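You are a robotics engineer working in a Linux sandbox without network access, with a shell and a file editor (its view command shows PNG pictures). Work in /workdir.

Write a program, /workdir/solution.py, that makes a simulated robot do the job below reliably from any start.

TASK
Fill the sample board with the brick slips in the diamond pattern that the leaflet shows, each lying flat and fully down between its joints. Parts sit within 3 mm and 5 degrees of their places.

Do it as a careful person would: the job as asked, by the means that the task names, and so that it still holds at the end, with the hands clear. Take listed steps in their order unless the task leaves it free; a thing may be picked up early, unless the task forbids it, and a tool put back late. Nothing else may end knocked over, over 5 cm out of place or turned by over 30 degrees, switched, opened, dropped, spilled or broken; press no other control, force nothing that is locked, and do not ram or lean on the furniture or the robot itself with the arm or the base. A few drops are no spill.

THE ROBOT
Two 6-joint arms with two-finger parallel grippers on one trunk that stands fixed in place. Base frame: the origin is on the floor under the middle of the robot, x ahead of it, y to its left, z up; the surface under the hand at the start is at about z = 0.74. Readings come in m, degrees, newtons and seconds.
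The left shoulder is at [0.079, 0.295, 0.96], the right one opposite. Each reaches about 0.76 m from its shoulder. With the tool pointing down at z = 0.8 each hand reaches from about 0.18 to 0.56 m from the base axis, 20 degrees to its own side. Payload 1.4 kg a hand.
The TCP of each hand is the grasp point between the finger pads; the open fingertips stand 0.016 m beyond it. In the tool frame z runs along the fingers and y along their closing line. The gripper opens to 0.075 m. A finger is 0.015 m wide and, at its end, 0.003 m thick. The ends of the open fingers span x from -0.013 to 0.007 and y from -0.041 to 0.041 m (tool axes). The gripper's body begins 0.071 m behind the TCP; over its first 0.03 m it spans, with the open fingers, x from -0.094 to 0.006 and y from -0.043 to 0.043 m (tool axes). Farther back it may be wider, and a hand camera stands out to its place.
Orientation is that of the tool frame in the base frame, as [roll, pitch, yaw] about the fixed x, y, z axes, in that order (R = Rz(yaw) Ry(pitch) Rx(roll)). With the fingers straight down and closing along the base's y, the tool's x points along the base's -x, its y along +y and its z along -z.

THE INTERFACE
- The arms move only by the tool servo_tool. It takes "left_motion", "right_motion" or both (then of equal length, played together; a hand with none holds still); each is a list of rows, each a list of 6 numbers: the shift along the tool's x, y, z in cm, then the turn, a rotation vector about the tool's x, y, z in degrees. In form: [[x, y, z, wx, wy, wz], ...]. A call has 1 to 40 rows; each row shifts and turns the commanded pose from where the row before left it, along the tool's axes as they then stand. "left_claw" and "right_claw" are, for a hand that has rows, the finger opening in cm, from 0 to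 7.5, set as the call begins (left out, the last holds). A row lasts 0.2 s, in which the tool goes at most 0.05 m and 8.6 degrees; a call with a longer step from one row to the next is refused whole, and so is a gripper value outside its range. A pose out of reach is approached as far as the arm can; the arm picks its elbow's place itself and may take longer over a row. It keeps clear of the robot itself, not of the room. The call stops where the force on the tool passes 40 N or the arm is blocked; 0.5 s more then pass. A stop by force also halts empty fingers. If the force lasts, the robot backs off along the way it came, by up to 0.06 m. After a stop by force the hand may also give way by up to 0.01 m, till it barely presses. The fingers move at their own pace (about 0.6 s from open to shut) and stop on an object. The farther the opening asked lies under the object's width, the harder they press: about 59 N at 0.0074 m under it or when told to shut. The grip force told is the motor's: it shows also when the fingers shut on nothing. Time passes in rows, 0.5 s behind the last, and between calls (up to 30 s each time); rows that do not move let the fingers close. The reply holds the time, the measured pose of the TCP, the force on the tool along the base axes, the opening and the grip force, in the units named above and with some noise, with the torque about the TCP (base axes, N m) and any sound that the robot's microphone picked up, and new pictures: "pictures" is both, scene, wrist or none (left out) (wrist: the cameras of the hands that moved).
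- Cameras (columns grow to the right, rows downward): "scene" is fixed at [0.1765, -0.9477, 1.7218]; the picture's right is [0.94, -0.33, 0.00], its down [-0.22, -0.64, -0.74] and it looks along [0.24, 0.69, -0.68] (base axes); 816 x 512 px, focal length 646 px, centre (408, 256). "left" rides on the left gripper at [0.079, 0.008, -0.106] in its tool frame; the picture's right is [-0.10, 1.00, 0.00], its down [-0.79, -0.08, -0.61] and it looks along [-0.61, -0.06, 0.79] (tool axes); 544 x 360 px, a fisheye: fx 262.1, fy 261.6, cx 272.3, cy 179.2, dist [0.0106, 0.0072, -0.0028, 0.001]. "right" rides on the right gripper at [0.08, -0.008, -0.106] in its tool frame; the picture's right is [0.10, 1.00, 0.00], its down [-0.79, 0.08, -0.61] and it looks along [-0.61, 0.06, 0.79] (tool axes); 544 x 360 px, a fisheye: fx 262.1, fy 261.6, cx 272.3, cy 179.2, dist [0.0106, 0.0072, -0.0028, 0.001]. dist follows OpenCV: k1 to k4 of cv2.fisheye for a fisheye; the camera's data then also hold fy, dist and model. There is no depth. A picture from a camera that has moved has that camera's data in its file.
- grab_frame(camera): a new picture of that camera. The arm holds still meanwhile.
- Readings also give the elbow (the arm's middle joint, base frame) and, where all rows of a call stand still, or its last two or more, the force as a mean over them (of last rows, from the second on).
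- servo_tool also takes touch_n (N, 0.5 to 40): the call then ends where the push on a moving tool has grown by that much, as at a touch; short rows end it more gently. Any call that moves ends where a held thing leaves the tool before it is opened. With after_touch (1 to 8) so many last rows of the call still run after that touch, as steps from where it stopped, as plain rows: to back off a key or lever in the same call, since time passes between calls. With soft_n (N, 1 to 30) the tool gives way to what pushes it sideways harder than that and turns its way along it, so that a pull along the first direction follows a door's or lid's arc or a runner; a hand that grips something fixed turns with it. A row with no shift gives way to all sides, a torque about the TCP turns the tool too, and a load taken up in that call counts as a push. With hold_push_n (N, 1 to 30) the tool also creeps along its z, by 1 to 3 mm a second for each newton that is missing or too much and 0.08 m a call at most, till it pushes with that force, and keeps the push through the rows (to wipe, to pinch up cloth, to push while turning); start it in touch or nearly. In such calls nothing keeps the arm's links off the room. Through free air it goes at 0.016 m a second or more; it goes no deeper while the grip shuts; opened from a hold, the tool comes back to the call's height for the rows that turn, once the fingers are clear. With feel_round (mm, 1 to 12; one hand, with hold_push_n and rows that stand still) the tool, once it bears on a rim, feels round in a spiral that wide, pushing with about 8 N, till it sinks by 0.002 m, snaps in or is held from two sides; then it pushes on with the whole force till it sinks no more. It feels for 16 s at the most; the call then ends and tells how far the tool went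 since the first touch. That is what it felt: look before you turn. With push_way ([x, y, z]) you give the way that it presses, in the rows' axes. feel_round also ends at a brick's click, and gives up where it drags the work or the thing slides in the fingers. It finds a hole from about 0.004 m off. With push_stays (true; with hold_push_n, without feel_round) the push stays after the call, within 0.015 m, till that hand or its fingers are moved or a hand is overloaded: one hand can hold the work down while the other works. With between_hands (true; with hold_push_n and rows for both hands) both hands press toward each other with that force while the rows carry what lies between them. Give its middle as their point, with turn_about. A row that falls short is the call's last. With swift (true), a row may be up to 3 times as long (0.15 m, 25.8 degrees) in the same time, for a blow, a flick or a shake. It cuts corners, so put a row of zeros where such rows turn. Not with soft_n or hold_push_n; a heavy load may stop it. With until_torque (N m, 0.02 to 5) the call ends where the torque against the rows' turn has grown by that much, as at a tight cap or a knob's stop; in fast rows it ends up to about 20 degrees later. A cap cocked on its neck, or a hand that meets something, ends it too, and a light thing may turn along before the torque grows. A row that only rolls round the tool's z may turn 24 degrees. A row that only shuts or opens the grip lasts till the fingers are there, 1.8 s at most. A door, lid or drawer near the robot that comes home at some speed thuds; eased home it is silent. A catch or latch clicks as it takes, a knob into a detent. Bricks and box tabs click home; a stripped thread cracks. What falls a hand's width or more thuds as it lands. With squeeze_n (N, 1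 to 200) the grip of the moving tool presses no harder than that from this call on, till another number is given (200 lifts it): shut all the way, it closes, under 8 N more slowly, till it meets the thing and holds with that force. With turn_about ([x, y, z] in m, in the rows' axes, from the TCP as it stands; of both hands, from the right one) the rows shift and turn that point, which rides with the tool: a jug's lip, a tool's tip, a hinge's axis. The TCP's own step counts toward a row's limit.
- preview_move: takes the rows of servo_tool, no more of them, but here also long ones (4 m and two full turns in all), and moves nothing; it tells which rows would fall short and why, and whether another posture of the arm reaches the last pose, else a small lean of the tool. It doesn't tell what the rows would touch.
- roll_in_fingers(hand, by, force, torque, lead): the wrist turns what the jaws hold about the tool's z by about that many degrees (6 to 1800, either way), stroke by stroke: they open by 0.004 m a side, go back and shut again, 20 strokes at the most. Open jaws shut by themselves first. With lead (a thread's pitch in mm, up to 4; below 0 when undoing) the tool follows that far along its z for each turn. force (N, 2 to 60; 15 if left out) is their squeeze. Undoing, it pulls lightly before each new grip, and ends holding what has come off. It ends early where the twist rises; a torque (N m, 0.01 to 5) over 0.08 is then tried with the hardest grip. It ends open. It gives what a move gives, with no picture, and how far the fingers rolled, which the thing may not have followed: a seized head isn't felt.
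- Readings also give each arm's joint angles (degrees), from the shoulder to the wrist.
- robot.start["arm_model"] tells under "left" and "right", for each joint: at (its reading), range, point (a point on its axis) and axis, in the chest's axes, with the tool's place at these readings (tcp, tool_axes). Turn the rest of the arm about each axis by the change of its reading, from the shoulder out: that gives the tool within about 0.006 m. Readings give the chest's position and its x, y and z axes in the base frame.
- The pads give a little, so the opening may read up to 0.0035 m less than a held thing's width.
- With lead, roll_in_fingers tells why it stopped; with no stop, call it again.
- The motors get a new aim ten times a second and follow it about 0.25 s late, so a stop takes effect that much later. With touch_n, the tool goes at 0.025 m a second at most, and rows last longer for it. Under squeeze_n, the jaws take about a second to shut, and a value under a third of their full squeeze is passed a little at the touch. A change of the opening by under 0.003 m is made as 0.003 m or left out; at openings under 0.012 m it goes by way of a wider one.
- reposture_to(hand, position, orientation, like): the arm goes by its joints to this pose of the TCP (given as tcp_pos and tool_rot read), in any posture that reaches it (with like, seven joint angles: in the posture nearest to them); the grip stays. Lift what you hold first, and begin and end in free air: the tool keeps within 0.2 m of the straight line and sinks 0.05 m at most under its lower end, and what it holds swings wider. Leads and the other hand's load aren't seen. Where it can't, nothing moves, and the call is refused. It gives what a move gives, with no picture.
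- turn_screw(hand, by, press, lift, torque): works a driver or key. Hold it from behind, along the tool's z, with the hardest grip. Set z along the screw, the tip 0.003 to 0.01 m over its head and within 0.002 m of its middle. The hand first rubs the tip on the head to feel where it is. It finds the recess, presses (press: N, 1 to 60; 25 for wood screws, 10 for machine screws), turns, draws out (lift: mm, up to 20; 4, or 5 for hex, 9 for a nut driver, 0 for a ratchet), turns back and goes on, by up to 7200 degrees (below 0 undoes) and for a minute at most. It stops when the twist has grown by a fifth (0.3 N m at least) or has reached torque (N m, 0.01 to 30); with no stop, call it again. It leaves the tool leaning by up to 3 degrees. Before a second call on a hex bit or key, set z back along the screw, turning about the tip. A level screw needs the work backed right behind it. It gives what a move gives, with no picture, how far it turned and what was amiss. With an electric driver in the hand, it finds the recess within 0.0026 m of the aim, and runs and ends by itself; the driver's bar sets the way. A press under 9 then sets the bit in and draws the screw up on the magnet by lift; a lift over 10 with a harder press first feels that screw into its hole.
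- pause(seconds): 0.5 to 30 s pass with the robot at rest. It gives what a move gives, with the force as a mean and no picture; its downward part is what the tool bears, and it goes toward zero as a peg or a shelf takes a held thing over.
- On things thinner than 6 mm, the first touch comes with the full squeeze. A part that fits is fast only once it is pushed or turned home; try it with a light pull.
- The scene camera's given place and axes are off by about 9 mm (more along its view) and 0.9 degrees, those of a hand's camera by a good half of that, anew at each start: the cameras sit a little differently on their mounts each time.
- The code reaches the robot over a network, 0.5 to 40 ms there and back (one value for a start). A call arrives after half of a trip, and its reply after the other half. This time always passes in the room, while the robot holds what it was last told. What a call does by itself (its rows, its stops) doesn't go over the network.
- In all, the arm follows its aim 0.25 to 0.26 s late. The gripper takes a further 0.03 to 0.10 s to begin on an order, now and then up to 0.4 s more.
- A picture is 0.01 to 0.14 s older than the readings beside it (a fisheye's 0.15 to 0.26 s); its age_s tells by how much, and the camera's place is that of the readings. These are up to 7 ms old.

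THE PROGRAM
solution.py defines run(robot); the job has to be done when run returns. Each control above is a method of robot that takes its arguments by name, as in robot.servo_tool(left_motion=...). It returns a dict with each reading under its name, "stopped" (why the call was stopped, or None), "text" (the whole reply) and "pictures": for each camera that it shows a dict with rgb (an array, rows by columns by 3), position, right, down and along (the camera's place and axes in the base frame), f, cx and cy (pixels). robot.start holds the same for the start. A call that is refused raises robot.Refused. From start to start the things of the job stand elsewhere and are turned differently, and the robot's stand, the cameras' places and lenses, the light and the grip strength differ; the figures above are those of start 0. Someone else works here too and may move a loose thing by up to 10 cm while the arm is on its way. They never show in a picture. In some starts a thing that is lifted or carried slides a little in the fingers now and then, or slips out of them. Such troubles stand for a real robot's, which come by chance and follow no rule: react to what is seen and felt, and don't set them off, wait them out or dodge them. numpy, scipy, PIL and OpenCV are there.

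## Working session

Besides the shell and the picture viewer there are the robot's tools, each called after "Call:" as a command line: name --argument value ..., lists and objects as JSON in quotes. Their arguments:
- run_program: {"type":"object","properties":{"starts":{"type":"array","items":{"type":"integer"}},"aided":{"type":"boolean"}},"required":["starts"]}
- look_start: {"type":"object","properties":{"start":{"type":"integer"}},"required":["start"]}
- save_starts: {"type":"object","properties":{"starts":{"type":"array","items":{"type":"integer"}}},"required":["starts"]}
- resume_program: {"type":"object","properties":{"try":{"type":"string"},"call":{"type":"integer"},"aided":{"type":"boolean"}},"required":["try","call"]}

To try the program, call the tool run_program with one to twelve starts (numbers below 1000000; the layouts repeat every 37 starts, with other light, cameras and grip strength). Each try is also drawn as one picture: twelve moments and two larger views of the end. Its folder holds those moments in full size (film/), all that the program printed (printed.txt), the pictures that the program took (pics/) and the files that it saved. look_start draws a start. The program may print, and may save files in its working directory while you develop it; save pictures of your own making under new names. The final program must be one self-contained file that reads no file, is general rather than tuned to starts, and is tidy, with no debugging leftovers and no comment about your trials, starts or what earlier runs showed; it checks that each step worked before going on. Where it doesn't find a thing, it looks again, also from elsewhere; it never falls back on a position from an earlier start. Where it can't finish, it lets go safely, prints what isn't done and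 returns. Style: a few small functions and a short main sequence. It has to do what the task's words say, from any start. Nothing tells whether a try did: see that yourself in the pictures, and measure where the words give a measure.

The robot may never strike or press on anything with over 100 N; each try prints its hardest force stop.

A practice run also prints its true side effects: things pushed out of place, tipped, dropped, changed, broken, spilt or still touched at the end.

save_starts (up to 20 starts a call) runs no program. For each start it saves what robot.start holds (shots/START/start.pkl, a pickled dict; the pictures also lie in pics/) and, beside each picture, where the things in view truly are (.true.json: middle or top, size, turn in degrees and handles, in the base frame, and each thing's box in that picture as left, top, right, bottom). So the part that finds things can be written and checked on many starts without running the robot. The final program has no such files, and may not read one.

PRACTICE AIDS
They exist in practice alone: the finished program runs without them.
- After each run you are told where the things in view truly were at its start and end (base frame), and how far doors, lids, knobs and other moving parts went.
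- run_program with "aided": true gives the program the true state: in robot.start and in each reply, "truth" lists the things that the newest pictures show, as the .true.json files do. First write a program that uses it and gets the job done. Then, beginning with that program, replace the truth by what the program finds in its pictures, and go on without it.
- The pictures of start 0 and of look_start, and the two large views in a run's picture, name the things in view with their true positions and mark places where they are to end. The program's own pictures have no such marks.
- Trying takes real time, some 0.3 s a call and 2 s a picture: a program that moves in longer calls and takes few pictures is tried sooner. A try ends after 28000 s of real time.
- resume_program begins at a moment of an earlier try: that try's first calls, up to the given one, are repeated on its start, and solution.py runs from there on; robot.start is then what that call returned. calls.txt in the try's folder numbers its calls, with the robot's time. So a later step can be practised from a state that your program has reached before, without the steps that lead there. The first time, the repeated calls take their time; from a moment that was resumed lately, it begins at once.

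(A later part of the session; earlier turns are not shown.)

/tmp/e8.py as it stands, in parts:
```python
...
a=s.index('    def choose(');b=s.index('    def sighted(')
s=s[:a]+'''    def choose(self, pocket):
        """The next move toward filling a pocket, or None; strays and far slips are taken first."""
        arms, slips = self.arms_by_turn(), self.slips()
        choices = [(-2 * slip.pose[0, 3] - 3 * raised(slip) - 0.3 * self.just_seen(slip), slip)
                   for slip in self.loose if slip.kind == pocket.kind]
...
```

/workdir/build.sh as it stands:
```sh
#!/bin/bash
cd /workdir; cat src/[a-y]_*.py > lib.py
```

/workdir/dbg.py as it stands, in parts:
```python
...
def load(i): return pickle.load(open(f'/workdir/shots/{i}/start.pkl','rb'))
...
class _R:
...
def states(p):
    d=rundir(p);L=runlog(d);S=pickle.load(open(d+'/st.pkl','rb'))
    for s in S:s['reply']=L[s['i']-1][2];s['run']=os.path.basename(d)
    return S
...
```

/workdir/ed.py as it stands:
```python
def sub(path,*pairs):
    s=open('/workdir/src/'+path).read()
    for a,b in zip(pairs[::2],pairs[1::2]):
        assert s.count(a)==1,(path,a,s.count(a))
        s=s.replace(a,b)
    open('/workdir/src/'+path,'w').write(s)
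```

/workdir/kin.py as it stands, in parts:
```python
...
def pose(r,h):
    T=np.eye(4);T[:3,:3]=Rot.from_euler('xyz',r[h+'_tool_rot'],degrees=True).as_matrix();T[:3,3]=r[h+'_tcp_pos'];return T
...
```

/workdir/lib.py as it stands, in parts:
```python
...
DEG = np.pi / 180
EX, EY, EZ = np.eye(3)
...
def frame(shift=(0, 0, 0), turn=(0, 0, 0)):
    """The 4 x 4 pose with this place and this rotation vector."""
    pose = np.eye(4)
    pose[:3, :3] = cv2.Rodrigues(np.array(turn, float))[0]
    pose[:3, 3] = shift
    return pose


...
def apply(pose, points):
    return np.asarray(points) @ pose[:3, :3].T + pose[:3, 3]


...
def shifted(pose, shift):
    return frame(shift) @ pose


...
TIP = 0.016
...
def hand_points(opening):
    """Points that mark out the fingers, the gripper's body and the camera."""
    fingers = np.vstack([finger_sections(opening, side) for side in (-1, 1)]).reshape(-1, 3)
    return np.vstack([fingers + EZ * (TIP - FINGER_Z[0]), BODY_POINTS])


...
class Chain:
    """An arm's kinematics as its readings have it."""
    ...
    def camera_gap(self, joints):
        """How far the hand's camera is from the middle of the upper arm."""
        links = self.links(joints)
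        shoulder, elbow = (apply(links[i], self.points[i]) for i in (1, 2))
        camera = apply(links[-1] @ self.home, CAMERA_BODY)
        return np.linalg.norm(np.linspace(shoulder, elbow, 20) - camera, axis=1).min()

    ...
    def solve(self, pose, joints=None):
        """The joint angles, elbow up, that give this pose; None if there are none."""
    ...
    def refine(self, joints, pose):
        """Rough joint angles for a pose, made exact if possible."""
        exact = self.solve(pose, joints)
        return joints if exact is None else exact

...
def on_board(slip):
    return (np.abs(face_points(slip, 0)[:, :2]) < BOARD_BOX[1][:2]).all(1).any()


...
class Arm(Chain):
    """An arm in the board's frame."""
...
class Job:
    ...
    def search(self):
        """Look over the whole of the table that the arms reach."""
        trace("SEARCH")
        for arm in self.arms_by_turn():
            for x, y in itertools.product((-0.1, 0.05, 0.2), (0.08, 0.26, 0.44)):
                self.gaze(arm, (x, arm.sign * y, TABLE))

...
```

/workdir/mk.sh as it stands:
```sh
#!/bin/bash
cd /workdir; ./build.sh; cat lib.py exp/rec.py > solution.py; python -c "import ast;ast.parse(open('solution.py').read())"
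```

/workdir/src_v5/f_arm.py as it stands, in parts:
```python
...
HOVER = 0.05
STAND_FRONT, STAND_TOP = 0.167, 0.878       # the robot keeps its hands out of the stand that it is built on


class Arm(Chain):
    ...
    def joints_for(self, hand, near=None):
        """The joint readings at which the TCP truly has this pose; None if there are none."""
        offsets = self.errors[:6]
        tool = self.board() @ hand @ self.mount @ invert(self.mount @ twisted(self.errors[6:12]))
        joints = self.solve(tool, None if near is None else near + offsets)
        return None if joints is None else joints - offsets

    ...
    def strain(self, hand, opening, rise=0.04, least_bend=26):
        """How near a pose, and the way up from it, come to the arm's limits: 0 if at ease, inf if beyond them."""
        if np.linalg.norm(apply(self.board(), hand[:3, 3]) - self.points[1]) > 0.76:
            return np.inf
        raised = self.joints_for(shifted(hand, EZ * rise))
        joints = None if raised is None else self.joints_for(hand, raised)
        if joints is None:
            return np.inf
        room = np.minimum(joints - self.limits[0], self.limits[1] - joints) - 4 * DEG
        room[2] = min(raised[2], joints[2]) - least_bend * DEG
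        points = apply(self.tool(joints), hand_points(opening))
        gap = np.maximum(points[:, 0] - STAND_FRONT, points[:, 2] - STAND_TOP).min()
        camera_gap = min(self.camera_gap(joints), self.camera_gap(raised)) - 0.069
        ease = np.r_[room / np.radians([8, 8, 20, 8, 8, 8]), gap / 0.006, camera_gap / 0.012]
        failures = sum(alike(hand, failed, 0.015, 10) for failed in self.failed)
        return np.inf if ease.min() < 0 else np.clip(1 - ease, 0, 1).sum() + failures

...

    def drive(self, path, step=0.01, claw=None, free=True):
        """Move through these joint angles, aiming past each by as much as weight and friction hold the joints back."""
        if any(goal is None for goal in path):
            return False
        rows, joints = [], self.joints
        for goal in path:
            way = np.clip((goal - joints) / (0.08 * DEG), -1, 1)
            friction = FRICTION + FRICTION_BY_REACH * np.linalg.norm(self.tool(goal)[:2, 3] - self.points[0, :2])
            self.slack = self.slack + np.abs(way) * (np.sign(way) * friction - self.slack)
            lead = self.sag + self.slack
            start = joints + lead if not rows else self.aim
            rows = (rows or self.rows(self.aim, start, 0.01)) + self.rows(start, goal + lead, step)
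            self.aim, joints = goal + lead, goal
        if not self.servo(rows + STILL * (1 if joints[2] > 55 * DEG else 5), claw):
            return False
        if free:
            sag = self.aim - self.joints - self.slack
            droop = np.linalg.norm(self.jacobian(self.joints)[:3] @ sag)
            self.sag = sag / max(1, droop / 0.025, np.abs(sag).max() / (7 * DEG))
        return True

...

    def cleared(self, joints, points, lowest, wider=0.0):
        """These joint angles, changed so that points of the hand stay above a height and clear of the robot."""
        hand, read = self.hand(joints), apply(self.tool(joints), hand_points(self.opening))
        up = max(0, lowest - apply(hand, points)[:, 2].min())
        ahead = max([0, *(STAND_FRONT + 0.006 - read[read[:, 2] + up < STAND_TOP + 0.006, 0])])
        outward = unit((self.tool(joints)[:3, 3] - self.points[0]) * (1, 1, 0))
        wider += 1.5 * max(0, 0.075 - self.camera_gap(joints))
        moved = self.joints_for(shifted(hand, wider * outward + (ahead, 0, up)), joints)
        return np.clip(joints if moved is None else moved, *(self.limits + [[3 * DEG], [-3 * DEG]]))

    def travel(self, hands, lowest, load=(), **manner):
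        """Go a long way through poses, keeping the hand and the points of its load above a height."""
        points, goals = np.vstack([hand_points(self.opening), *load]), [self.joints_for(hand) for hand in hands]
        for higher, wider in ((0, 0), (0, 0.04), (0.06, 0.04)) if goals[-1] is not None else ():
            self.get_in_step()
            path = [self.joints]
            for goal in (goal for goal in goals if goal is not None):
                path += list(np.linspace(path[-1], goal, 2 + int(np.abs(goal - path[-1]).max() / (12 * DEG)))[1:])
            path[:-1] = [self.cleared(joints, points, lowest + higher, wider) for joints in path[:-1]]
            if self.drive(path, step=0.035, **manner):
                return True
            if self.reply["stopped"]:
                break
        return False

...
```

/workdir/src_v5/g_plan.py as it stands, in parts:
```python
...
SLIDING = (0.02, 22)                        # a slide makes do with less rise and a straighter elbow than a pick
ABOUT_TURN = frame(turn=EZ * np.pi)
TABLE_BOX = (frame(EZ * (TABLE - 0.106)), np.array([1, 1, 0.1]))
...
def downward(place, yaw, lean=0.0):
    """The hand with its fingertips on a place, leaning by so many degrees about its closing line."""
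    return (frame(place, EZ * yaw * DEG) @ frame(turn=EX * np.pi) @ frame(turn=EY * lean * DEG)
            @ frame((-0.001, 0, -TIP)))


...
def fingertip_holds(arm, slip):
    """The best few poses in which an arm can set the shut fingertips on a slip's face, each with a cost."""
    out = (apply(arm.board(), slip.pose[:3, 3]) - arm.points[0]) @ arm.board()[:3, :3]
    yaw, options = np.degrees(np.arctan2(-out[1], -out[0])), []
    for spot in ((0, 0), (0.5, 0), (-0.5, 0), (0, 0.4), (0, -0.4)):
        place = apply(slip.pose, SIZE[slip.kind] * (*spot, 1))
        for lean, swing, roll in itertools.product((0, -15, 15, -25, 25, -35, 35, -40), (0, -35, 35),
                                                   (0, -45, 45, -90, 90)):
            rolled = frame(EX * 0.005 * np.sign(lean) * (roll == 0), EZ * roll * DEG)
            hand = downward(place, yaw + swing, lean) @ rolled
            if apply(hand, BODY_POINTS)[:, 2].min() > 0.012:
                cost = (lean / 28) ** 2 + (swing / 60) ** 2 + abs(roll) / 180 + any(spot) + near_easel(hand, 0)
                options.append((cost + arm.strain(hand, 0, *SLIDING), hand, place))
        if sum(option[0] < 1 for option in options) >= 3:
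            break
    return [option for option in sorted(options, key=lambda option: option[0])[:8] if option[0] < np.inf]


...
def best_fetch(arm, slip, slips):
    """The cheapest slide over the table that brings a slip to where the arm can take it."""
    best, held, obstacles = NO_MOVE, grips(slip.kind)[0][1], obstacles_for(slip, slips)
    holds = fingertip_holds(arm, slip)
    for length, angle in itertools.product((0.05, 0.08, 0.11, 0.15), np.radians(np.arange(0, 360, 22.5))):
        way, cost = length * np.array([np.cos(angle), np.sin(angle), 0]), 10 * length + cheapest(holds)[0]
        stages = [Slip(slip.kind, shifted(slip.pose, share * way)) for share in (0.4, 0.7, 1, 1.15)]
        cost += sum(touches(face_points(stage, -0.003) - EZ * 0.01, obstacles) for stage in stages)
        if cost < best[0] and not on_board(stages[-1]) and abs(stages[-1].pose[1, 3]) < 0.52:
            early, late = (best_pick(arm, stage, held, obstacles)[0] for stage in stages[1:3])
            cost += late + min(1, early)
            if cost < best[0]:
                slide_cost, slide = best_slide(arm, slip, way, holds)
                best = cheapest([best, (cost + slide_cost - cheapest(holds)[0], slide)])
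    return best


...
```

```bash
cd /workdir && python - <<'E'
from ed import sub
sub('f_arm.py',
'''STAND_FRONT, STAND_TOP = 0.167, 0.878       # the robot keeps its hands out of the stand that it is built on
''','''# The robot keeps its hands out of this box round the plate that it is built on, which overhangs the table.
STAND_MIDDLE, STAND_HALF = np.array([0, 0, 0.8315]), np.array([0.167, 0.436, 0.0465])
WIDE_BERTH = (0.006, 1, 0.006)
''',
'''        gap = np.maximum(points[:, 0] - STAND_FRONT, points[:, 2] - STAND_TOP).min()
''','''        gap = (np.abs(points - STAND_MIDDLE) - STAND_HALF).max(1).min()
''',
'''    def drive(self, path, step=0.01, claw=None, free=True):
''','''    def off_stand(self, joints, margin=-0.003):
        """These joint angles or, if they take the hand within a margin of the stand, those that pass ahead of it."""
        tool, half = self.tool(joints), STAND_HALF + margin
        points = apply(tool, hand_points(self.opening)) - STAND_MIDDLE
        inside = points[(np.abs(points) < half).all(1)]
        return self.refine(joints, shifted(tool, EX * (half[0] - inside[:, 0].min()))) if len(inside) else joints

    def drive(self, path, step=0.01, claw=None, free=True):
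''',
'''        for goal in path:
            way =''','''        for goal in map(self.off_stand, path):
            way =''',
'''    def cleared(self, joints, points, lowest, wider=0.0):
        """These joint angles, changed so that points of the hand stay above a height and clear of the robot."""
        hand, read = self.hand(joints), apply(self.tool(joints), hand_points(self.opening))
        up = max(0, lowest - apply(hand, points)[:, 2].min())
        ahead = max([0, *(STAND_FRONT + 0.006 - read[read[:, 2] + up < STAND_TOP + 0.006, 0])])
''','''    def cleared(self, joints, points, lowest, wider=0.0, margin=(0.006, 0, 0.006)):
        """These joint angles, changed so that points of the hand stay above a height and clear of the robot."""
        hand = self.hand(joints)
        up = max(0, lowest - apply(hand, points)[:, 2].min())
''',
'''        moved = self.joints_for(shifted(hand, wider * outward + (ahead, 0, up)), joints)
        return np.clip(joints if moved is None else moved, *(self.limits + [[3 * DEG], [-3 * DEG]]))
''','''        moved = self.joints_for(shifted(hand, wider * outward + up * EZ), joints)
        moved = self.off_stand(joints if moved is None else moved, margin)
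        return np.clip(moved, *(self.limits + [[3 * DEG], [-3 * DEG]]))
''',
'''            path[:-1] = [self.cleared(joints, points, lowest + higher, wider) for joints in path[:-1]]
            if self.drive(path, step=0.035, **manner):
''','''            path = [self.cleared(joints, points, lowest + higher, wider, WIDE_BERTH) for joints in path[:-1]]
            if self.drive(path + [self.off_stand(goals[-1], WIDE_BERTH), goals[-1]], step=0.035, **manner):
''')
sub('g_plan.py','((0, 0), (0.5, 0), (-0.5, 0), (0, 0.4), (0, -0.4))','((0, 0), (0.5, 0), (-0.5, 0), (0, 0.4), (0, -0.4))')
E
./build.sh
cat > an44.py <<'E'
from dbg import *
import re
np.set_printoptions(precision=1,suppress=True,linewidth=200)
def down(p,yaw,lean=0,tilt=0): return frame(p,EZ*yaw*DEG)@frame(turn=EX*(180+tilt)*DEG)@frame(turn=EY*lean*DEG)
D=[]
for run,op in(('036',.075),('037',0)):
  for h,P,k,t in pickle.load(open(f'runs/{run}_start23/log.pkl','rb')):
    if h=='left' and k is not None and k>=1 and 'body' in t:D.append((P[k],op))
xs=.26-.004*np.arange(34)
for (y,z,yaw,lean,tilt),t in pickle.load(open('runs/006_start19/log.pkl','rb')).items():
    m=re.search(r'rows? (\d+)',t)
    if m and int(m.group(1))>=4 and 'body' in t:D.append((down([xs[int(m.group(1))-3],y,z],yaw,lean,tilt),.075))
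K=Chain(load(0),'left');G=[]
for bad,op in D:
    p=apply(bad,hand_points(op));g=(np.abs(p-STAND_MIDDLE)-STAND_HALF).max(1).min();j=K.solve(bad);c=K.camera_gap(j)-.069 if j is not None else 9
    G.append(min(g,c))
    if min(g,c)>-.003:print(bad[:3,3]*1e3,'x',bad[:3,0].round(2)*100,'z',bad[:3,2].round(2)*100,op,'gap',round(g*1e3,1),'cam',round(c*1e3,1))
print(len(G),np.percentile(G,[5,25,50,75,95])*1e3)
E
python an44.py; time python sim2.py 1 40 0.160 0.180
```

```text
[197. 300. 784.] x [-100.    0.    0.] z [   0.    0. -100.] 0 gap 1.0 cam -0.9
[212.  50. 780.] x [-24.  71. -66.] z [-24. -71. -66.] 0.075 gap -3.0 cam 166.8
[208.  50. 780.] x [-17.  87. -47.] z [-30. -50. -81.] 0.075 gap -2.8 cam 155.3
[204.  50. 780.] x [  0. 100.   0.] z [-34.   0. -94.] 0.075 gap -2.9 cam 156.8
[212. 300. 780.] x [-24.  71. -66.] z [-24. -71. -66.] 0.075 gap -3.0 cam 184.0
[208. 300. 780.] x [-17.  87. -47.] z [-30. -50. -81.] 0.075 gap -2.8 cam 164.6
[204. 300. 780.] x [  0. 100.   0.] z [-34.   0. -94.] 0.075 gap -2.9 cam 131.9
[224. 300. 780.] x [17. 87. 47.] z [-30.  50. -81.] 0.075 gap -1.5 cam 128.9
[228. 300. 780.] x [24. 71. 66.] z [-24.  71. -66.] 0.075 gap 0.4 cam 120.2
[240.  50. 775.] x [ 43.  75. -50.] z [-25. -43. -87.] 0.075 gap 1.2 cam 223.1
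[168.  50. 775.] x [-97.   0.  26.] z [-26.   0. -97.] 0.075 gap -1.5 cam 165.0
[180. 300. 775.] x [-97.   0.  26.] z [-26.   0. -97.] 0.075 gap 6.1 cam -0.1
[224. 450. 775.] x [-26.  97.   0.] z [   0.    0. -100.] 0.075 gap -0.0 cam 196.3
[224. 450. 775.] x [-48.  84. -26.] z [ 13. -22. -97.] 0.075 gap 1.3 cam 201.3
[168. 450. 775.] x [-97.   0.  26.] z [-26.   0. -97.] 0.075 gap -1.5 cam 82.8
[132. 450. 775.] x [-48. -84.  26.] z [-13. -22. -97.] 0.075 gap -2.7 cam 36.7
[212.  50. 760.] x [  0. 100.   0.] z [-26.   0. -97.] 0.075 gap -1.7 cam 164.9
[212.  50. 780.] x [  0. 100.   0.] z [-26.   0. -97.] 0.075 gap -1.7 cam 156.5
[208.  50. 820.] x [  0. 100.   0.] z [-26.   0. -97.] 0.075 gap -1.8 cam 140.4
[208.  50. 840.] x [  0. 100.   0.] z [-26.   0. -97.] 0.075 gap -1.8 cam 134.6
[208.  50. 860.] x [  0. 100.   0.] z [-26.   0. -97.] 0.075 gap -1.8 cam 129.2
[208.  50. 800.] x [  0. 100.   0.] z [-50.   0. -87.] 0.075 gap -1.6 cam 156.7
[208.  50. 820.] x [  0. 100.   0.] z [-50.   0. -87.] 0.075 gap -1.6 cam 148.9
300 [-23.5 -11.   -7.1  -4.6  -1.8]
board y  100 slip 170 -161 yaw  -86 s(way [65.  0.] room 37 lean 25) pick lean 0
board y  100 slip 177 -167 yaw -109 s(way [65.  0.] room 34 lean 25) pick lean 33
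board y  100 slip 173 -181 yaw  -75 s(way [ 46. -46.] room 31 lean 15) s(way [50.  0.] room 39 lean 15) pick lean 24
board y -100 slip 166  189 yaw  -72 s(way [ 60. -25.] room 34 lean 15) pick lean 8
board y   50 slip 168 -223 yaw  -92 s(way [ 60. -25.] room 32 lean 25) pick lean 34
board y  -50 slip 173  228 yaw -109 s(way [60. 25.] room 47 lean 15) pick lean 0
board y   50 slip 172 -229 yaw  -78 s(way [65.  0.] room 38 lean 35) pick lean 0
board y   50 slip 180 -232 yaw  -86 s(way [65.  0.] room 37 lean 35) pick lean 12
board y    0 slip 177  253 yaw  -76 s(way [65.  0.] room 19 lean 35) pick lean 8
board y    0 slip 162 -254 yaw  -97 FAIL
board y    0 slip 162 -259 yaw  -81 s(way [ 46. -46.] room 25 lean 25) s(way [50.  0.] room 38 lean 15) pick lean 0
board y    0 slip 179 -275 yaw  -89 s(way [65.  0.] room 37 lean 25) pick lean 0
board y    0 slip 162  279 yaw  -85 s(way [65.  0.] room 37 lean 35) pick lean 0
board y    0 slip 179  287 yaw  -98 s(way [65.  0.] room 38 lean 25) pick lean 0
board y -100 slip 164  295 yaw -100 s(way [65.  0.] room 37 lean 35) pick lean 8
board y -100 slip 171  303 yaw  -71 s(way [ 60. -25.] room 43 lean 25) pick lean 0
board y -100 slip 165  306 yaw  -77 FAIL
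board y  -50 slip 177 -309 yaw  -97 s(way [65.  0.] room 38 lean 25) pick lean 0
board y   50 slip 172  324 yaw  -90 s(way [25. 60.] room 43 lean 25) s(way [65.  0.] room 38 lean 15) pick lean 0
board y -100 slip 176  335 yaw -102 s(way [65.  0.] room 38 lean 25) pick lean 0
board y  100 slip 164 -335 yaw  -71 s(way [ 60. -25.] room 20 lean 25) pick lean 14
board y -100 slip 168  337 yaw -105 s(way [60. 25.] room 44 lean 25) pick lean 12
board y   50 slip 160  339 yaw  -99 FAIL
board y -100 slip 163 -350 yaw -100 s(way [65.  0.] room 34 lean 25) pick lean 8
board y  -50 slip 177  363 yaw  -92 s(way [60. 25.] room 35 lean 35) pick lean 12
board y  -50 slip 166  371 yaw -104 s(way [60. 25.] room 41 lean 25) pick lean 8
board y   50 slip 160 -381 yaw  -77 s(way [ 46. -46.] room 34 lean 25) pick lean 0
board y    0 slip 170 -402 yaw  -90 s(way [ 25. -60.] room 57 lean 25) pick lean 0
board y    0 slip 170  402 yaw  -77 s(way [25. 60.] room 30 lean 15) pick lean 12
board y    0 slip 168 -405 yaw  -70 s(way [ 60. -25.] room 42 lean 15) pick lean 0
board y    0 slip 169  427 yaw  -78 pick lean 14
board y    0 slip 177 -439 yaw  -91 L pick lean 12
board y    0 slip 169  440 yaw -109 s(way [65.  0.] room 34 lean 15) pick lean 0
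board y   50 slip 167  464 yaw  -95 L pick lean 12
board y   50 slip 161  468 yaw -108 L pick lean 12
board y  -50 slip 171 -495 yaw -100 pick lean 0
board y -100 slip 167 -501 yaw -101 pick lean 14
board y  100 slip 164  507 yaw  -76 pick lean 12
board y -100 slip 161 -533 yaw  -82 pick lean 12
board y  100 slip 171  534 yaw  -98 pick lean 12
real	1m58.621s
user	3m55.177s
sys	0m0.288s
```

```bash
cd /workdir && python - <<'E'
from ed import sub
sub('g_plan.py','((0, 0), (0.5, 0), (-0.5, 0), (0, 0.4), (0, -0.4))','((0, 0), (0.5, 0), (-0.5, 0), (0, 0.4), (0, -0.4), (0, 0.75), (0, -0.75))',
'''        if cost < best[0] and not on_board(stages[-1]) and abs(stages[-1].pose[1, 3]) < 0.52:
''','''        x, y = stages[-1].pose[:2, 3]
        if cost < best[0] and not on_board(stages[-1]) and x > NEAREST and abs(y) < WIDEST:
''',
'''ABOUT_TURN =''','''NEAREST, WIDEST = -0.15, 0.52               # slips are slid no nearer to the table's edges than this
ABOUT_TURN =''')
E
./build.sh; time python sim2.py 1 40 0.160 0.180 | grep -v "pick lean [0-9]*$"; python sim2.py 2 60 0.158 0.170
cat > an45.py <<'E'
from dbg import *
np.set_printoptions(precision=0,suppress=True,linewidth=200)
import glob
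# read minus true place of the fingertips near the robot
K={s:Chain(load(0),s) for s in('left','right')}
for d in sorted(glob.glob('runs/03[234]_*')):
    S=states(os.path.basename(d));o=[]
    for side in('left','right'):
        s=[s for s in S if s['side']==side][-1];a=Arm(_R(load(0)) if 0 else type('R',(),{'start':load(0)}),side);a.errors=s['errors'];a.mount=s['mount']
        B=s['board'];tb=np.array([round((B[0,3]-.025)/.05)*.05+.025,round(B[1,3]/.05)*.05,.762])
        h=shifted(downward(np.array([.17,a.sign*.3,.76]),180,25),-tb);j=a.joints_for(h)
        o.append((apply(a.tool(j),(0,0,TIP))-apply(h,(0,0,TIP))-tb)*1e3)
    print(d[5:],*o)
E
python an45.py
```

```text
board y  100 slip 162 -145 yaw  -86 s(way [ 46. -46.] room 33 lean 35) s(way [50.  0.] room 38 lean 15) pick lean 12
board y -100 slip 161  158 yaw  -82 s(way [46. 46.] room 27 lean 35) s(way [50.  0.] room 37 lean 25) pick lean 12
board y  100 slip 161 -159 yaw  -92 s(way [ 46. -46.] room 24 lean 25) s(way [50.  0.] room 37 lean 15) pick lean 0
board y  100 slip 160 -181 yaw  -83 s(way [ 46. -46.] room 36 lean 25) s(way [50.  0.] room 38 lean 15) pick lean 0
board y -100 slip 167  189 yaw  -99 s(way [60. 25.] room 38 lean 35) pick lean 24
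board y   50 slip 164 -195 yaw -108 s(way [65.  0.] room 34 lean 35) pick lean 8
board y   50 slip 162 -204 yaw  -74 FAIL
board y   50 slip 160 -223 yaw  -74 s(way [ 46. -46.] room 39 lean 35) s(way [65.  0.] room 34 lean 15) pick lean 0
board y  -50 slip 162  227 yaw  -99 s(way [46. 46.] room 37 lean 35) s(way [65.  0.] room 38 lean 15) pick lean 0
board y    0 slip 163  242 yaw  -94 s(way [60. 25.] room 37 lean 35) pick lean 0
board y    0 slip 161 -243 yaw  -98 s(way [ 46. -46.] room 41 lean 25) s(way [50.  0.] room 38 lean 15) pick lean 0
board y    0 slip 161  252 yaw -107 FAIL
board y    0 slip 159  253 yaw  -92 s(way [60. 25.] room 40 lean 25) pick lean 8
board y    0 slip 165  265 yaw  -82 s(way [46. 46.] room 32 lean 25) s(way [50.  0.] room 38 lean 15) pick lean 0
board y    0 slip 158 -274 yaw -102 s(way [65.  0.] room 6 lean 25) s(way [50.  0.] room 38 lean 15) pick lean 0
board y    0 slip 163  282 yaw  -95 s(way [46. 46.] room 29 lean 35) s(way [50.  0.] room 38 lean 15) pick lean 0
board y  100 slip 160 -301 yaw -109 s(way [65.  0.] room 35 lean 35) pick lean 14
board y  100 slip 164 -302 yaw -102 s(way [65.  0.] room 38 lean 35) pick lean 8
board y -100 slip 159  309 yaw  -91 s(way [ 46. -46.] room 9 lean 25) s(way [65.  0.] room 33 lean 15) pick lean 0
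board y   50 slip 165  310 yaw -102 s(way [25. 60.] room 60 lean 25) s(way [60. 25.] room 39 lean 25) pick lean 0
board y -100 slip 161  313 yaw -102 s(way [65.  0.] room 34 lean 35) pick lean 8
board y  -50 slip 163 -323 yaw  -72 s(way [ 25. -60.] room 57 lean 25) s(way [60. 25.] room 33 lean 15) pick lean 0
board y -100 slip 170  329 yaw  -88 s(way [65.  0.] room 37 lean 25) pick lean 0
board y  -50 slip 162 -332 yaw  -96 s(way [ 25. -60.] room 44 lean 35) s(way [ -0. -65.] room 57 lean 15) pick lean 12
board y  -50 slip 169 -337 yaw -106 s(way [ 25. -60.] room 33 lean 25) s(way [65.  0.] room 39 lean 15) pick lean 0
board y  100 slip 169 -337 yaw  -84 s(way [65.  0.] room 38 lean 25) pick lean 0
board y  100 slip 165  342 yaw  -75 s(way [25. 60.] room 10 lean 25) s(way [65.  0.] room 34 lean 15) pick lean 12
board y -100 slip 162 -345 yaw  -91 s(way [ 60. -25.] room 35 lean 35) pick lean 14
board y -100 slip 169 -349 yaw -104 s(way [65.  0.] room 38 lean 25) pick lean 0
board y  -50 slip 169  355 yaw -107 s(way [60. 25.] room 42 lean 25) pick lean 8
board y  -50 slip 165  358 yaw -104 s(way [46. 46.] room 37 lean 25) s(way [50.  0.] room 37 lean 15) pick lean 0
board y  100 slip 159  364 yaw  -85 s(way [25. 60.] room 25 lean 35) s(way [46. 46.] room 41 lean 15) pick lean 0
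board y  -50 slip 161  365 yaw  -87 s(way [ 46. -46.] room 33 lean 25) s(way [50.  0.] room 38 lean 15) pick lean 12
board y  -50 slip 170  365 yaw -103 s(way [46. 46.] room 28 lean 25) s(way [50.  0.] room 37 lean 15) pick lean 0
board y  100 slip 164  366 yaw  -93 s(way [25. 60.] room 27 lean 25) s(way [46. 46.] room 46 lean 15) pick lean 0
board y   50 slip 162 -368 yaw  -99 s(way [46. 46.] room 11 lean 25) s(way [65.  0.] room 33 lean 15) pick lean 0
board y  100 slip 169  372 yaw -101 s(way [25. 60.] room 60 lean 25) L pick lean 12
board y   50 slip 164 -376 yaw  -82 s(way [65.  0.] room 30 lean 25) pick lean 8
board y  -50 slip 160  378 yaw  -93 s(way [25. 60.] room 40 lean 25) s(way [46. 19.] room 35 lean 15) pick lean 0
board y -100 slip 162 -379 yaw -109 s(way [ 25. -60.] room 36 lean 35) s(way [ -0. -50.] room 55 lean 15) pick lean 0
board y  100 slip 168  389 yaw  -85 s(way [25. 60.] room 63 lean 25) pick lean 0
board y    0 slip 164 -401 yaw  -71 s(way [ 60. -25.] room 38 lean 15) pick lean 12
board y    0 slip 159  423 yaw  -79 s(way [46. 46.] room 43 lean 15) pick lean 0
board y    0 slip 168  435 yaw  -94 s(way [60. 25.] room 36 lean 25) pick lean 0
board y    0 slip 164 -438 yaw  -92 s(way [ 35. -35.] room 38 lean 25) pick lean 0
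board y    0 slip 165 -443 yaw  -70 s(way [65.  0.] room 34 lean 15) pick lean 0
board y  -50 slip 160 -454 yaw  -98 L pick lean 0
board y  -50 slip 165 -457 yaw -107 pick lean 8
board y   50 slip 167  472 yaw  -98 L pick lean 0
board y   50 slip 169  474 yaw  -85 L pick lean 0
board y  -50 slip 160 -476 yaw  -99 pick lean 8
board y  -50 slip 167 -478 yaw -101 pick lean 14
board y  -50 slip 164 -484 yaw  -97 L pick lean 0
board y  100 slip 164  500 yaw -106 L pick lean 0
board y -100 slip 158 -501 yaw -108 pick lean 12
board y -100 slip 162 -503 yaw -108 pick lean 12
board y  100 slip 160  509 yaw  -84 pick lean 12
board y -100 slip 163 -512 yaw  -90 pick lean 12
board y -100 slip 164 -520 yaw  -73 pick lean 12
board y  100 slip 170  534 yaw  -81 pick lean 12
032_start40 [-1. -3. -1.] [-2.  1. -5.]
032_start42 [-2. -1. -2.] [2. 4. 6.]
032_start43 [1. 2. 4.] [-0.  3.  5.]
032_start51 [-1.  0. -6.] [ 1. -2.  9.]
033_start118 [ 3. -6.  0.] [ 1. -1.  2.]
033_start74 [ 2. -3.  6.] [2. 1. 1.]
033_start83 [-1. -2. -2.] [2. 2. 4.]
033_start84 [ 2.  4. -2.] [ 0.  1. -1.]
033_start91 [ 1. -1.  4.] [  0.   5. -10.]
033_start93 [0. 1. 6.] [-0. -2. -2.]
034_start118 [ 2. -6.  1.] [4. 1. 2.]
034_start130 [-0.  2.  5.] [ 1. -2. -3.]
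034_start75 [ 3.  2. -0.] [-2. -1.  1.]
034_start76 [1. 3. 5.] [-1.  5.  1.]
034_start82 [ 0.  2. -2.] [-1. -4.  1.]
034_start85 [ 0. -3.  1.] [2. 1. 0.]
real	2m13.304s
user	4m23.476s
sys	0m0.327s
```

```bash
cd /workdir && ./mk.sh
```

```text
(no output)
```

Call:
run_program --starts '[23,21,60,61]' --aided true

```text
start 23: the program ran to its end; ended at 1337 s after 573 calls; force stops 1, the hardest at 40 N; side effects: none; picture: runs/038_start23/film.png
truly, at the start (base frame, m): red brick slip middle [0.571, -0.157, 0.75], turned -111.0 degrees; yellow brick slip middle [0.284, 0.448, 0.75], turned -93.0 degrees; red brick slip middle [0.204, -0.372, 0.75], turned -69.0 degrees; red half slip middle [0.514, -0.308, 0.75], turned -94.0 degrees; grey brick slip middle [0.281, 0.307, 0.75], turned -103.0 degrees; grey brick slip middle [0.276, -0.227, 0.75], turned -96.0 degrees; red half slip middle [0.388, 0.49, 0.75], turned -83.0 degrees; grey brick slip middle [0.287, -0.355, 0.75], turned -88.0 degrees; grey brick slip middle [0.42, -0.233, 0.75], turned -94.0 degrees; red half slip middle [0.36, -0.333, 0.75], turned -73.0 degrees; grey brick slip middle [0.557, 0.185, 0.75], turned -93.0 degrees; grey brick slip middle [0.187, -0.226, 0.75], turned -86.0 degrees; red half slip middle [0.48, 0.37, 0.75], turned -109.0 degrees; red brick slip middle [0.395, 0.332, 0.75], turned -81.0 degrees; yellow brick slip middle [0.178, 0.316, 0.75], turned -92.0 degrees; red brick slip middle [0.166, 0.483, 0.75], turned -105.0 degrees
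truly, at the end (base frame, m): red brick slip middle [0.206, 0.16, 0.762], turned -90.0 degrees; yellow brick slip middle [0.445, 0.05, 0.762], turned 90.0 degrees; red brick slip middle [0.205, -0.06, 0.762], turned 90.0 degrees; red half slip middle [0.385, -0.087, 0.762], turned 90.0 degrees; grey brick slip middle [0.384, 0.105, 0.762], turned -90.0 degrees; grey brick slip middle [0.324, 0.16, 0.762], turned -90.0 degrees; red half slip middle [0.265, -0.088, 0.762], turned -89.0 degrees; grey brick slip middle [0.324, -0.06, 0.762], turned 90.0 degrees; grey brick slip middle [0.385, -0.004, 0.762], turned 90.0 degrees; red half slip middle [0.266, 0.188, 0.762], turned 90.0 degrees; grey brick slip middle [0.265, 0.105, 0.762], turned -91.0 degrees; grey brick slip middle [0.265, -0.004, 0.762], turned 90.0 degrees; red half slip middle [0.385, 0.187, 0.762], turned 90.0 degrees; red brick slip middle [0.445, -0.06, 0.762], turned -90.0 degrees; yellow brick slip middle [0.204, 0.05, 0.762], turned -90.0 degrees; red brick slip middle [0.445, 0.16, 0.762], turned 90.0 degrees

start 21: the program ran to its end; ended at 1356 s after 535 calls; force stops 1, the hardest at 40 N; side effects: none; picture: runs/038_start21/film.png
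truly, at the start (base frame, m): red brick slip middle [0.592, -0.297, 0.75], turned -90.0 degrees; yellow brick slip middle [0.448, 0.365, 0.75], turned -83.0 degrees; red brick slip middle [0.328, -0.44, 0.75], turned -91.0 degrees; red half slip middle [0.726, -0.406, 0.75], turned -58.0 degrees; grey brick slip middle [0.435, 0.205, 0.75], turned -94.0 degrees; grey brick slip middle [0.434, -0.331, 0.75], turned -86.0 degrees; red half slip middle [0.524, 0.393, 0.75], turned -78.0 degrees; grey brick slip middle [0.397, -0.452, 0.75], turned 94.0 degrees; grey brick slip middle [0.518, -0.317, 0.75], turned -87.0 degrees; red half slip middle [0.631, -0.447, 0.75], turned -71.0 degrees; grey brick slip middle [0.697, 0.204, 0.75], turned -88.0 degrees; grey brick slip middle [0.321, -0.314, 0.75], turned -81.0 degrees; red half slip middle [0.521, 0.32, 0.75], turned -92.0 degrees; red brick slip middle [0.551, 0.225, 0.75], turned -71.0 degrees; yellow brick slip middle [0.343, 0.216, 0.75], turned -88.0 degrees; red brick slip middle [0.36, 0.342, 0.75], turned -84.0 degrees
truly, at the end (base frame, m): red brick slip middle [0.595, -0.16, 0.762], turned 90.0 degrees; yellow brick slip middle [0.355, -0.05, 0.762], turned -90.0 degrees; red brick slip middle [0.355, -0.159, 0.762], turned -90.0 degrees; red half slip middle [0.414, 0.088, 0.762], turned 90.0 degrees; grey brick slip middle [0.475, 0.06, 0.762], turned -90.0 degrees; grey brick slip middle [0.535, 0.005, 0.762], turned -90.0 degrees; red half slip middle [0.535, 0.088, 0.762], turned 91.0 degrees; grey brick slip middle [0.476, -0.16, 0.762], turned 90.0 degrees; grey brick slip middle [0.536, -0.105, 0.762], turned -90.0 degrees; red half slip middle [0.536, -0.187, 0.762], turned -91.0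 degrees; grey brick slip middle [0.415, 0.005, 0.762], turned 89.0 degrees; grey brick slip middle [0.415, -0.104, 0.762], turned 90.0 degrees; red half slip middle [0.415, -0.187, 0.762], turned -90.0 degrees; red brick slip middle [0.595, 0.06, 0.762], turned -90.0 degrees; yellow brick slip middle [0.596, -0.049, 0.762], turned -90.0 degrees; red brick slip middle [0.355, 0.06, 0.762], turned -90.0 degrees

start 60: the program ran to its end; ended at 1714 s after 658 calls; force stops 0; side effects: none; picture: runs/038_start60/film.png
truly, at the start (base frame, m): red brick slip middle [0.571, -0.157, 0.75], turned -111.0 degrees; yellow brick slip middle [0.284, 0.448, 0.75], turned -93.0 degrees; red brick slip middle [0.204, -0.372, 0.75], turned -69.0 degrees; red half slip middle [0.514, -0.308, 0.75], turned -94.0 degrees; grey brick slip middle [0.282, 0.306, 0.75], turned -103.0 degrees; grey brick slip middle [0.276, -0.227, 0.75], turned -96.0 degrees; red half slip middle [0.389, 0.49, 0.75], turned -83.0 degrees; grey brick slip middle [0.287, -0.355, 0.75], turned -88.0 degrees; grey brick slip middle [0.42, -0.233, 0.75], turned -94.0 degrees; red half slip middle [0.36, -0.333, 0.75], turned -73.0 degrees; grey brick slip middle [0.557, 0.184, 0.75], turned -93.0 degrees; grey brick slip middle [0.187, -0.226, 0.75], turned -86.0 degrees; red half slip middle [0.48, 0.37, 0.75], turned -109.0 degrees; red brick slip middle [0.395, 0.331, 0.75], turned -81.0 degrees; yellow brick slip middle [0.179, 0.316, 0.75], turned -92.0 degrees; red brick slip middle [0.166, 0.483, 0.75], turned -105.0 degrees
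truly, at the end (base frame, m): red brick slip middle [0.205, 0.161, 0.762], turned -90.0 degrees; yellow brick slip middle [0.444, 0.05, 0.762], turned 90.0 degrees; red brick slip middle [0.204, -0.06, 0.762], turned 90.0 degrees; red half slip middle [0.385, -0.087, 0.762], turned 90.0 degrees; grey brick slip middle [0.326, 0.16, 0.762], turned -90.0 degrees; grey brick slip middle [0.324, -0.059, 0.762], turned 90.0 degrees; red half slip middle [0.266, -0.087, 0.762], turned -90.0 degrees; grey brick slip middle [0.385, 0.104, 0.762], turned 90.0 degrees; grey brick slip middle [0.385, -0.005, 0.762], turned 90.0 degrees; red half slip middle [0.264, 0.187, 0.762], turned 90.0 degrees; grey brick slip middle [0.265, 0.104, 0.762], turned -90.0 degrees; grey brick slip middle [0.265, -0.004, 0.762], turned 90.0 degrees; red half slip middle [0.386, 0.187, 0.762], turned 90.0 degrees; red brick slip middle [0.444, -0.06, 0.762], turned -90.0 degrees; yellow brick slip middle [0.179, 0.316, 0.75], turned -92.0 degrees; red brick slip middle [0.446, 0.159, 0.762], turned 90.0 degrees
Not done: no yellow slip lies at y = 0.000 m in course 5.

start 61: the program ran to its end; ended at 1071 s after 529 calls; force stops 0; side effects: none; picture: runs/038_start61/film.png
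truly, at the start (base frame, m): red brick slip middle [0.486, -0.267, 0.75], turned -102.0 degrees; yellow brick slip middle [0.298, 0.389, 0.75], turned -88.0 degrees; red brick slip middle [0.208, -0.423, 0.75], turned -76.0 degrees; red half slip middle [0.481, -0.394, 0.75], turned -57.0 degrees; grey brick slip middle [0.298, 0.257, 0.75], turned -96.0 degrees; grey brick slip middle [0.301, -0.254, 0.75], turned -92.0 degrees; red half slip middle [0.549, 0.383, 0.75], turned -86.0 degrees; grey brick slip middle [0.288, -0.398, 0.75], turned -91.0 degrees; grey brick slip middle [0.392, -0.269, 0.75], turned -104.0 degrees; red half slip middle [0.396, -0.395, 0.75], turned -178.0 degrees; grey brick slip middle [0.566, 0.262, 0.75], turned -114.0 degrees; grey brick slip middle [0.205, -0.259, 0.75], turned -106.0 degrees; red half slip middle [0.446, 0.379, 0.75], turned -78.0 degrees; red brick slip middle [0.421, 0.266, 0.75], turned -115.0 degrees; yellow brick slip middle [0.216, 0.266, 0.75], turned -97.0 degrees; red brick slip middle [0.191, 0.426, 0.75], turned -106.0 degrees
truly, at the end (base frame, m): red brick slip middle [0.446, -0.109, 0.762], turned 90.0 degrees; yellow brick slip middle [0.446, -0.001, 0.762], turned -90.0 degrees; red brick slip middle [0.205, -0.11, 0.762], turned 90.0 degrees; red half slip middle [0.386, -0.138, 0.762], turned 90.0 degrees; grey brick slip middle [0.385, 0.055, 0.762], turned -91.0 degrees; grey brick slip middle [0.324, -0.11, 0.762], turned 90.0 degrees; red half slip middle [0.385, 0.137, 0.762], turned -90.0 degrees; grey brick slip middle [0.326, 0.109, 0.762], turned 90.0 degrees; grey brick slip middle [0.385, -0.055, 0.762], turned 90.0 degrees; red half slip middle [0.265, -0.137, 0.762],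 turned -90.0 degrees; grey brick slip middle [0.265, 0.055, 0.762], turned 91.0 degrees; grey brick slip middle [0.265, -0.055, 0.762], turned -90.0 degrees; red half slip middle [0.266, 0.137, 0.762], turned -90.0 degrees; red brick slip middle [0.446, 0.109, 0.762], turned -90.0 degrees; yellow brick slip middle [0.205, 0.0, 0.762], turned -90.0 degrees; red brick slip middle [0.205, 0.11, 0.762], turned 90.0 degrees
```

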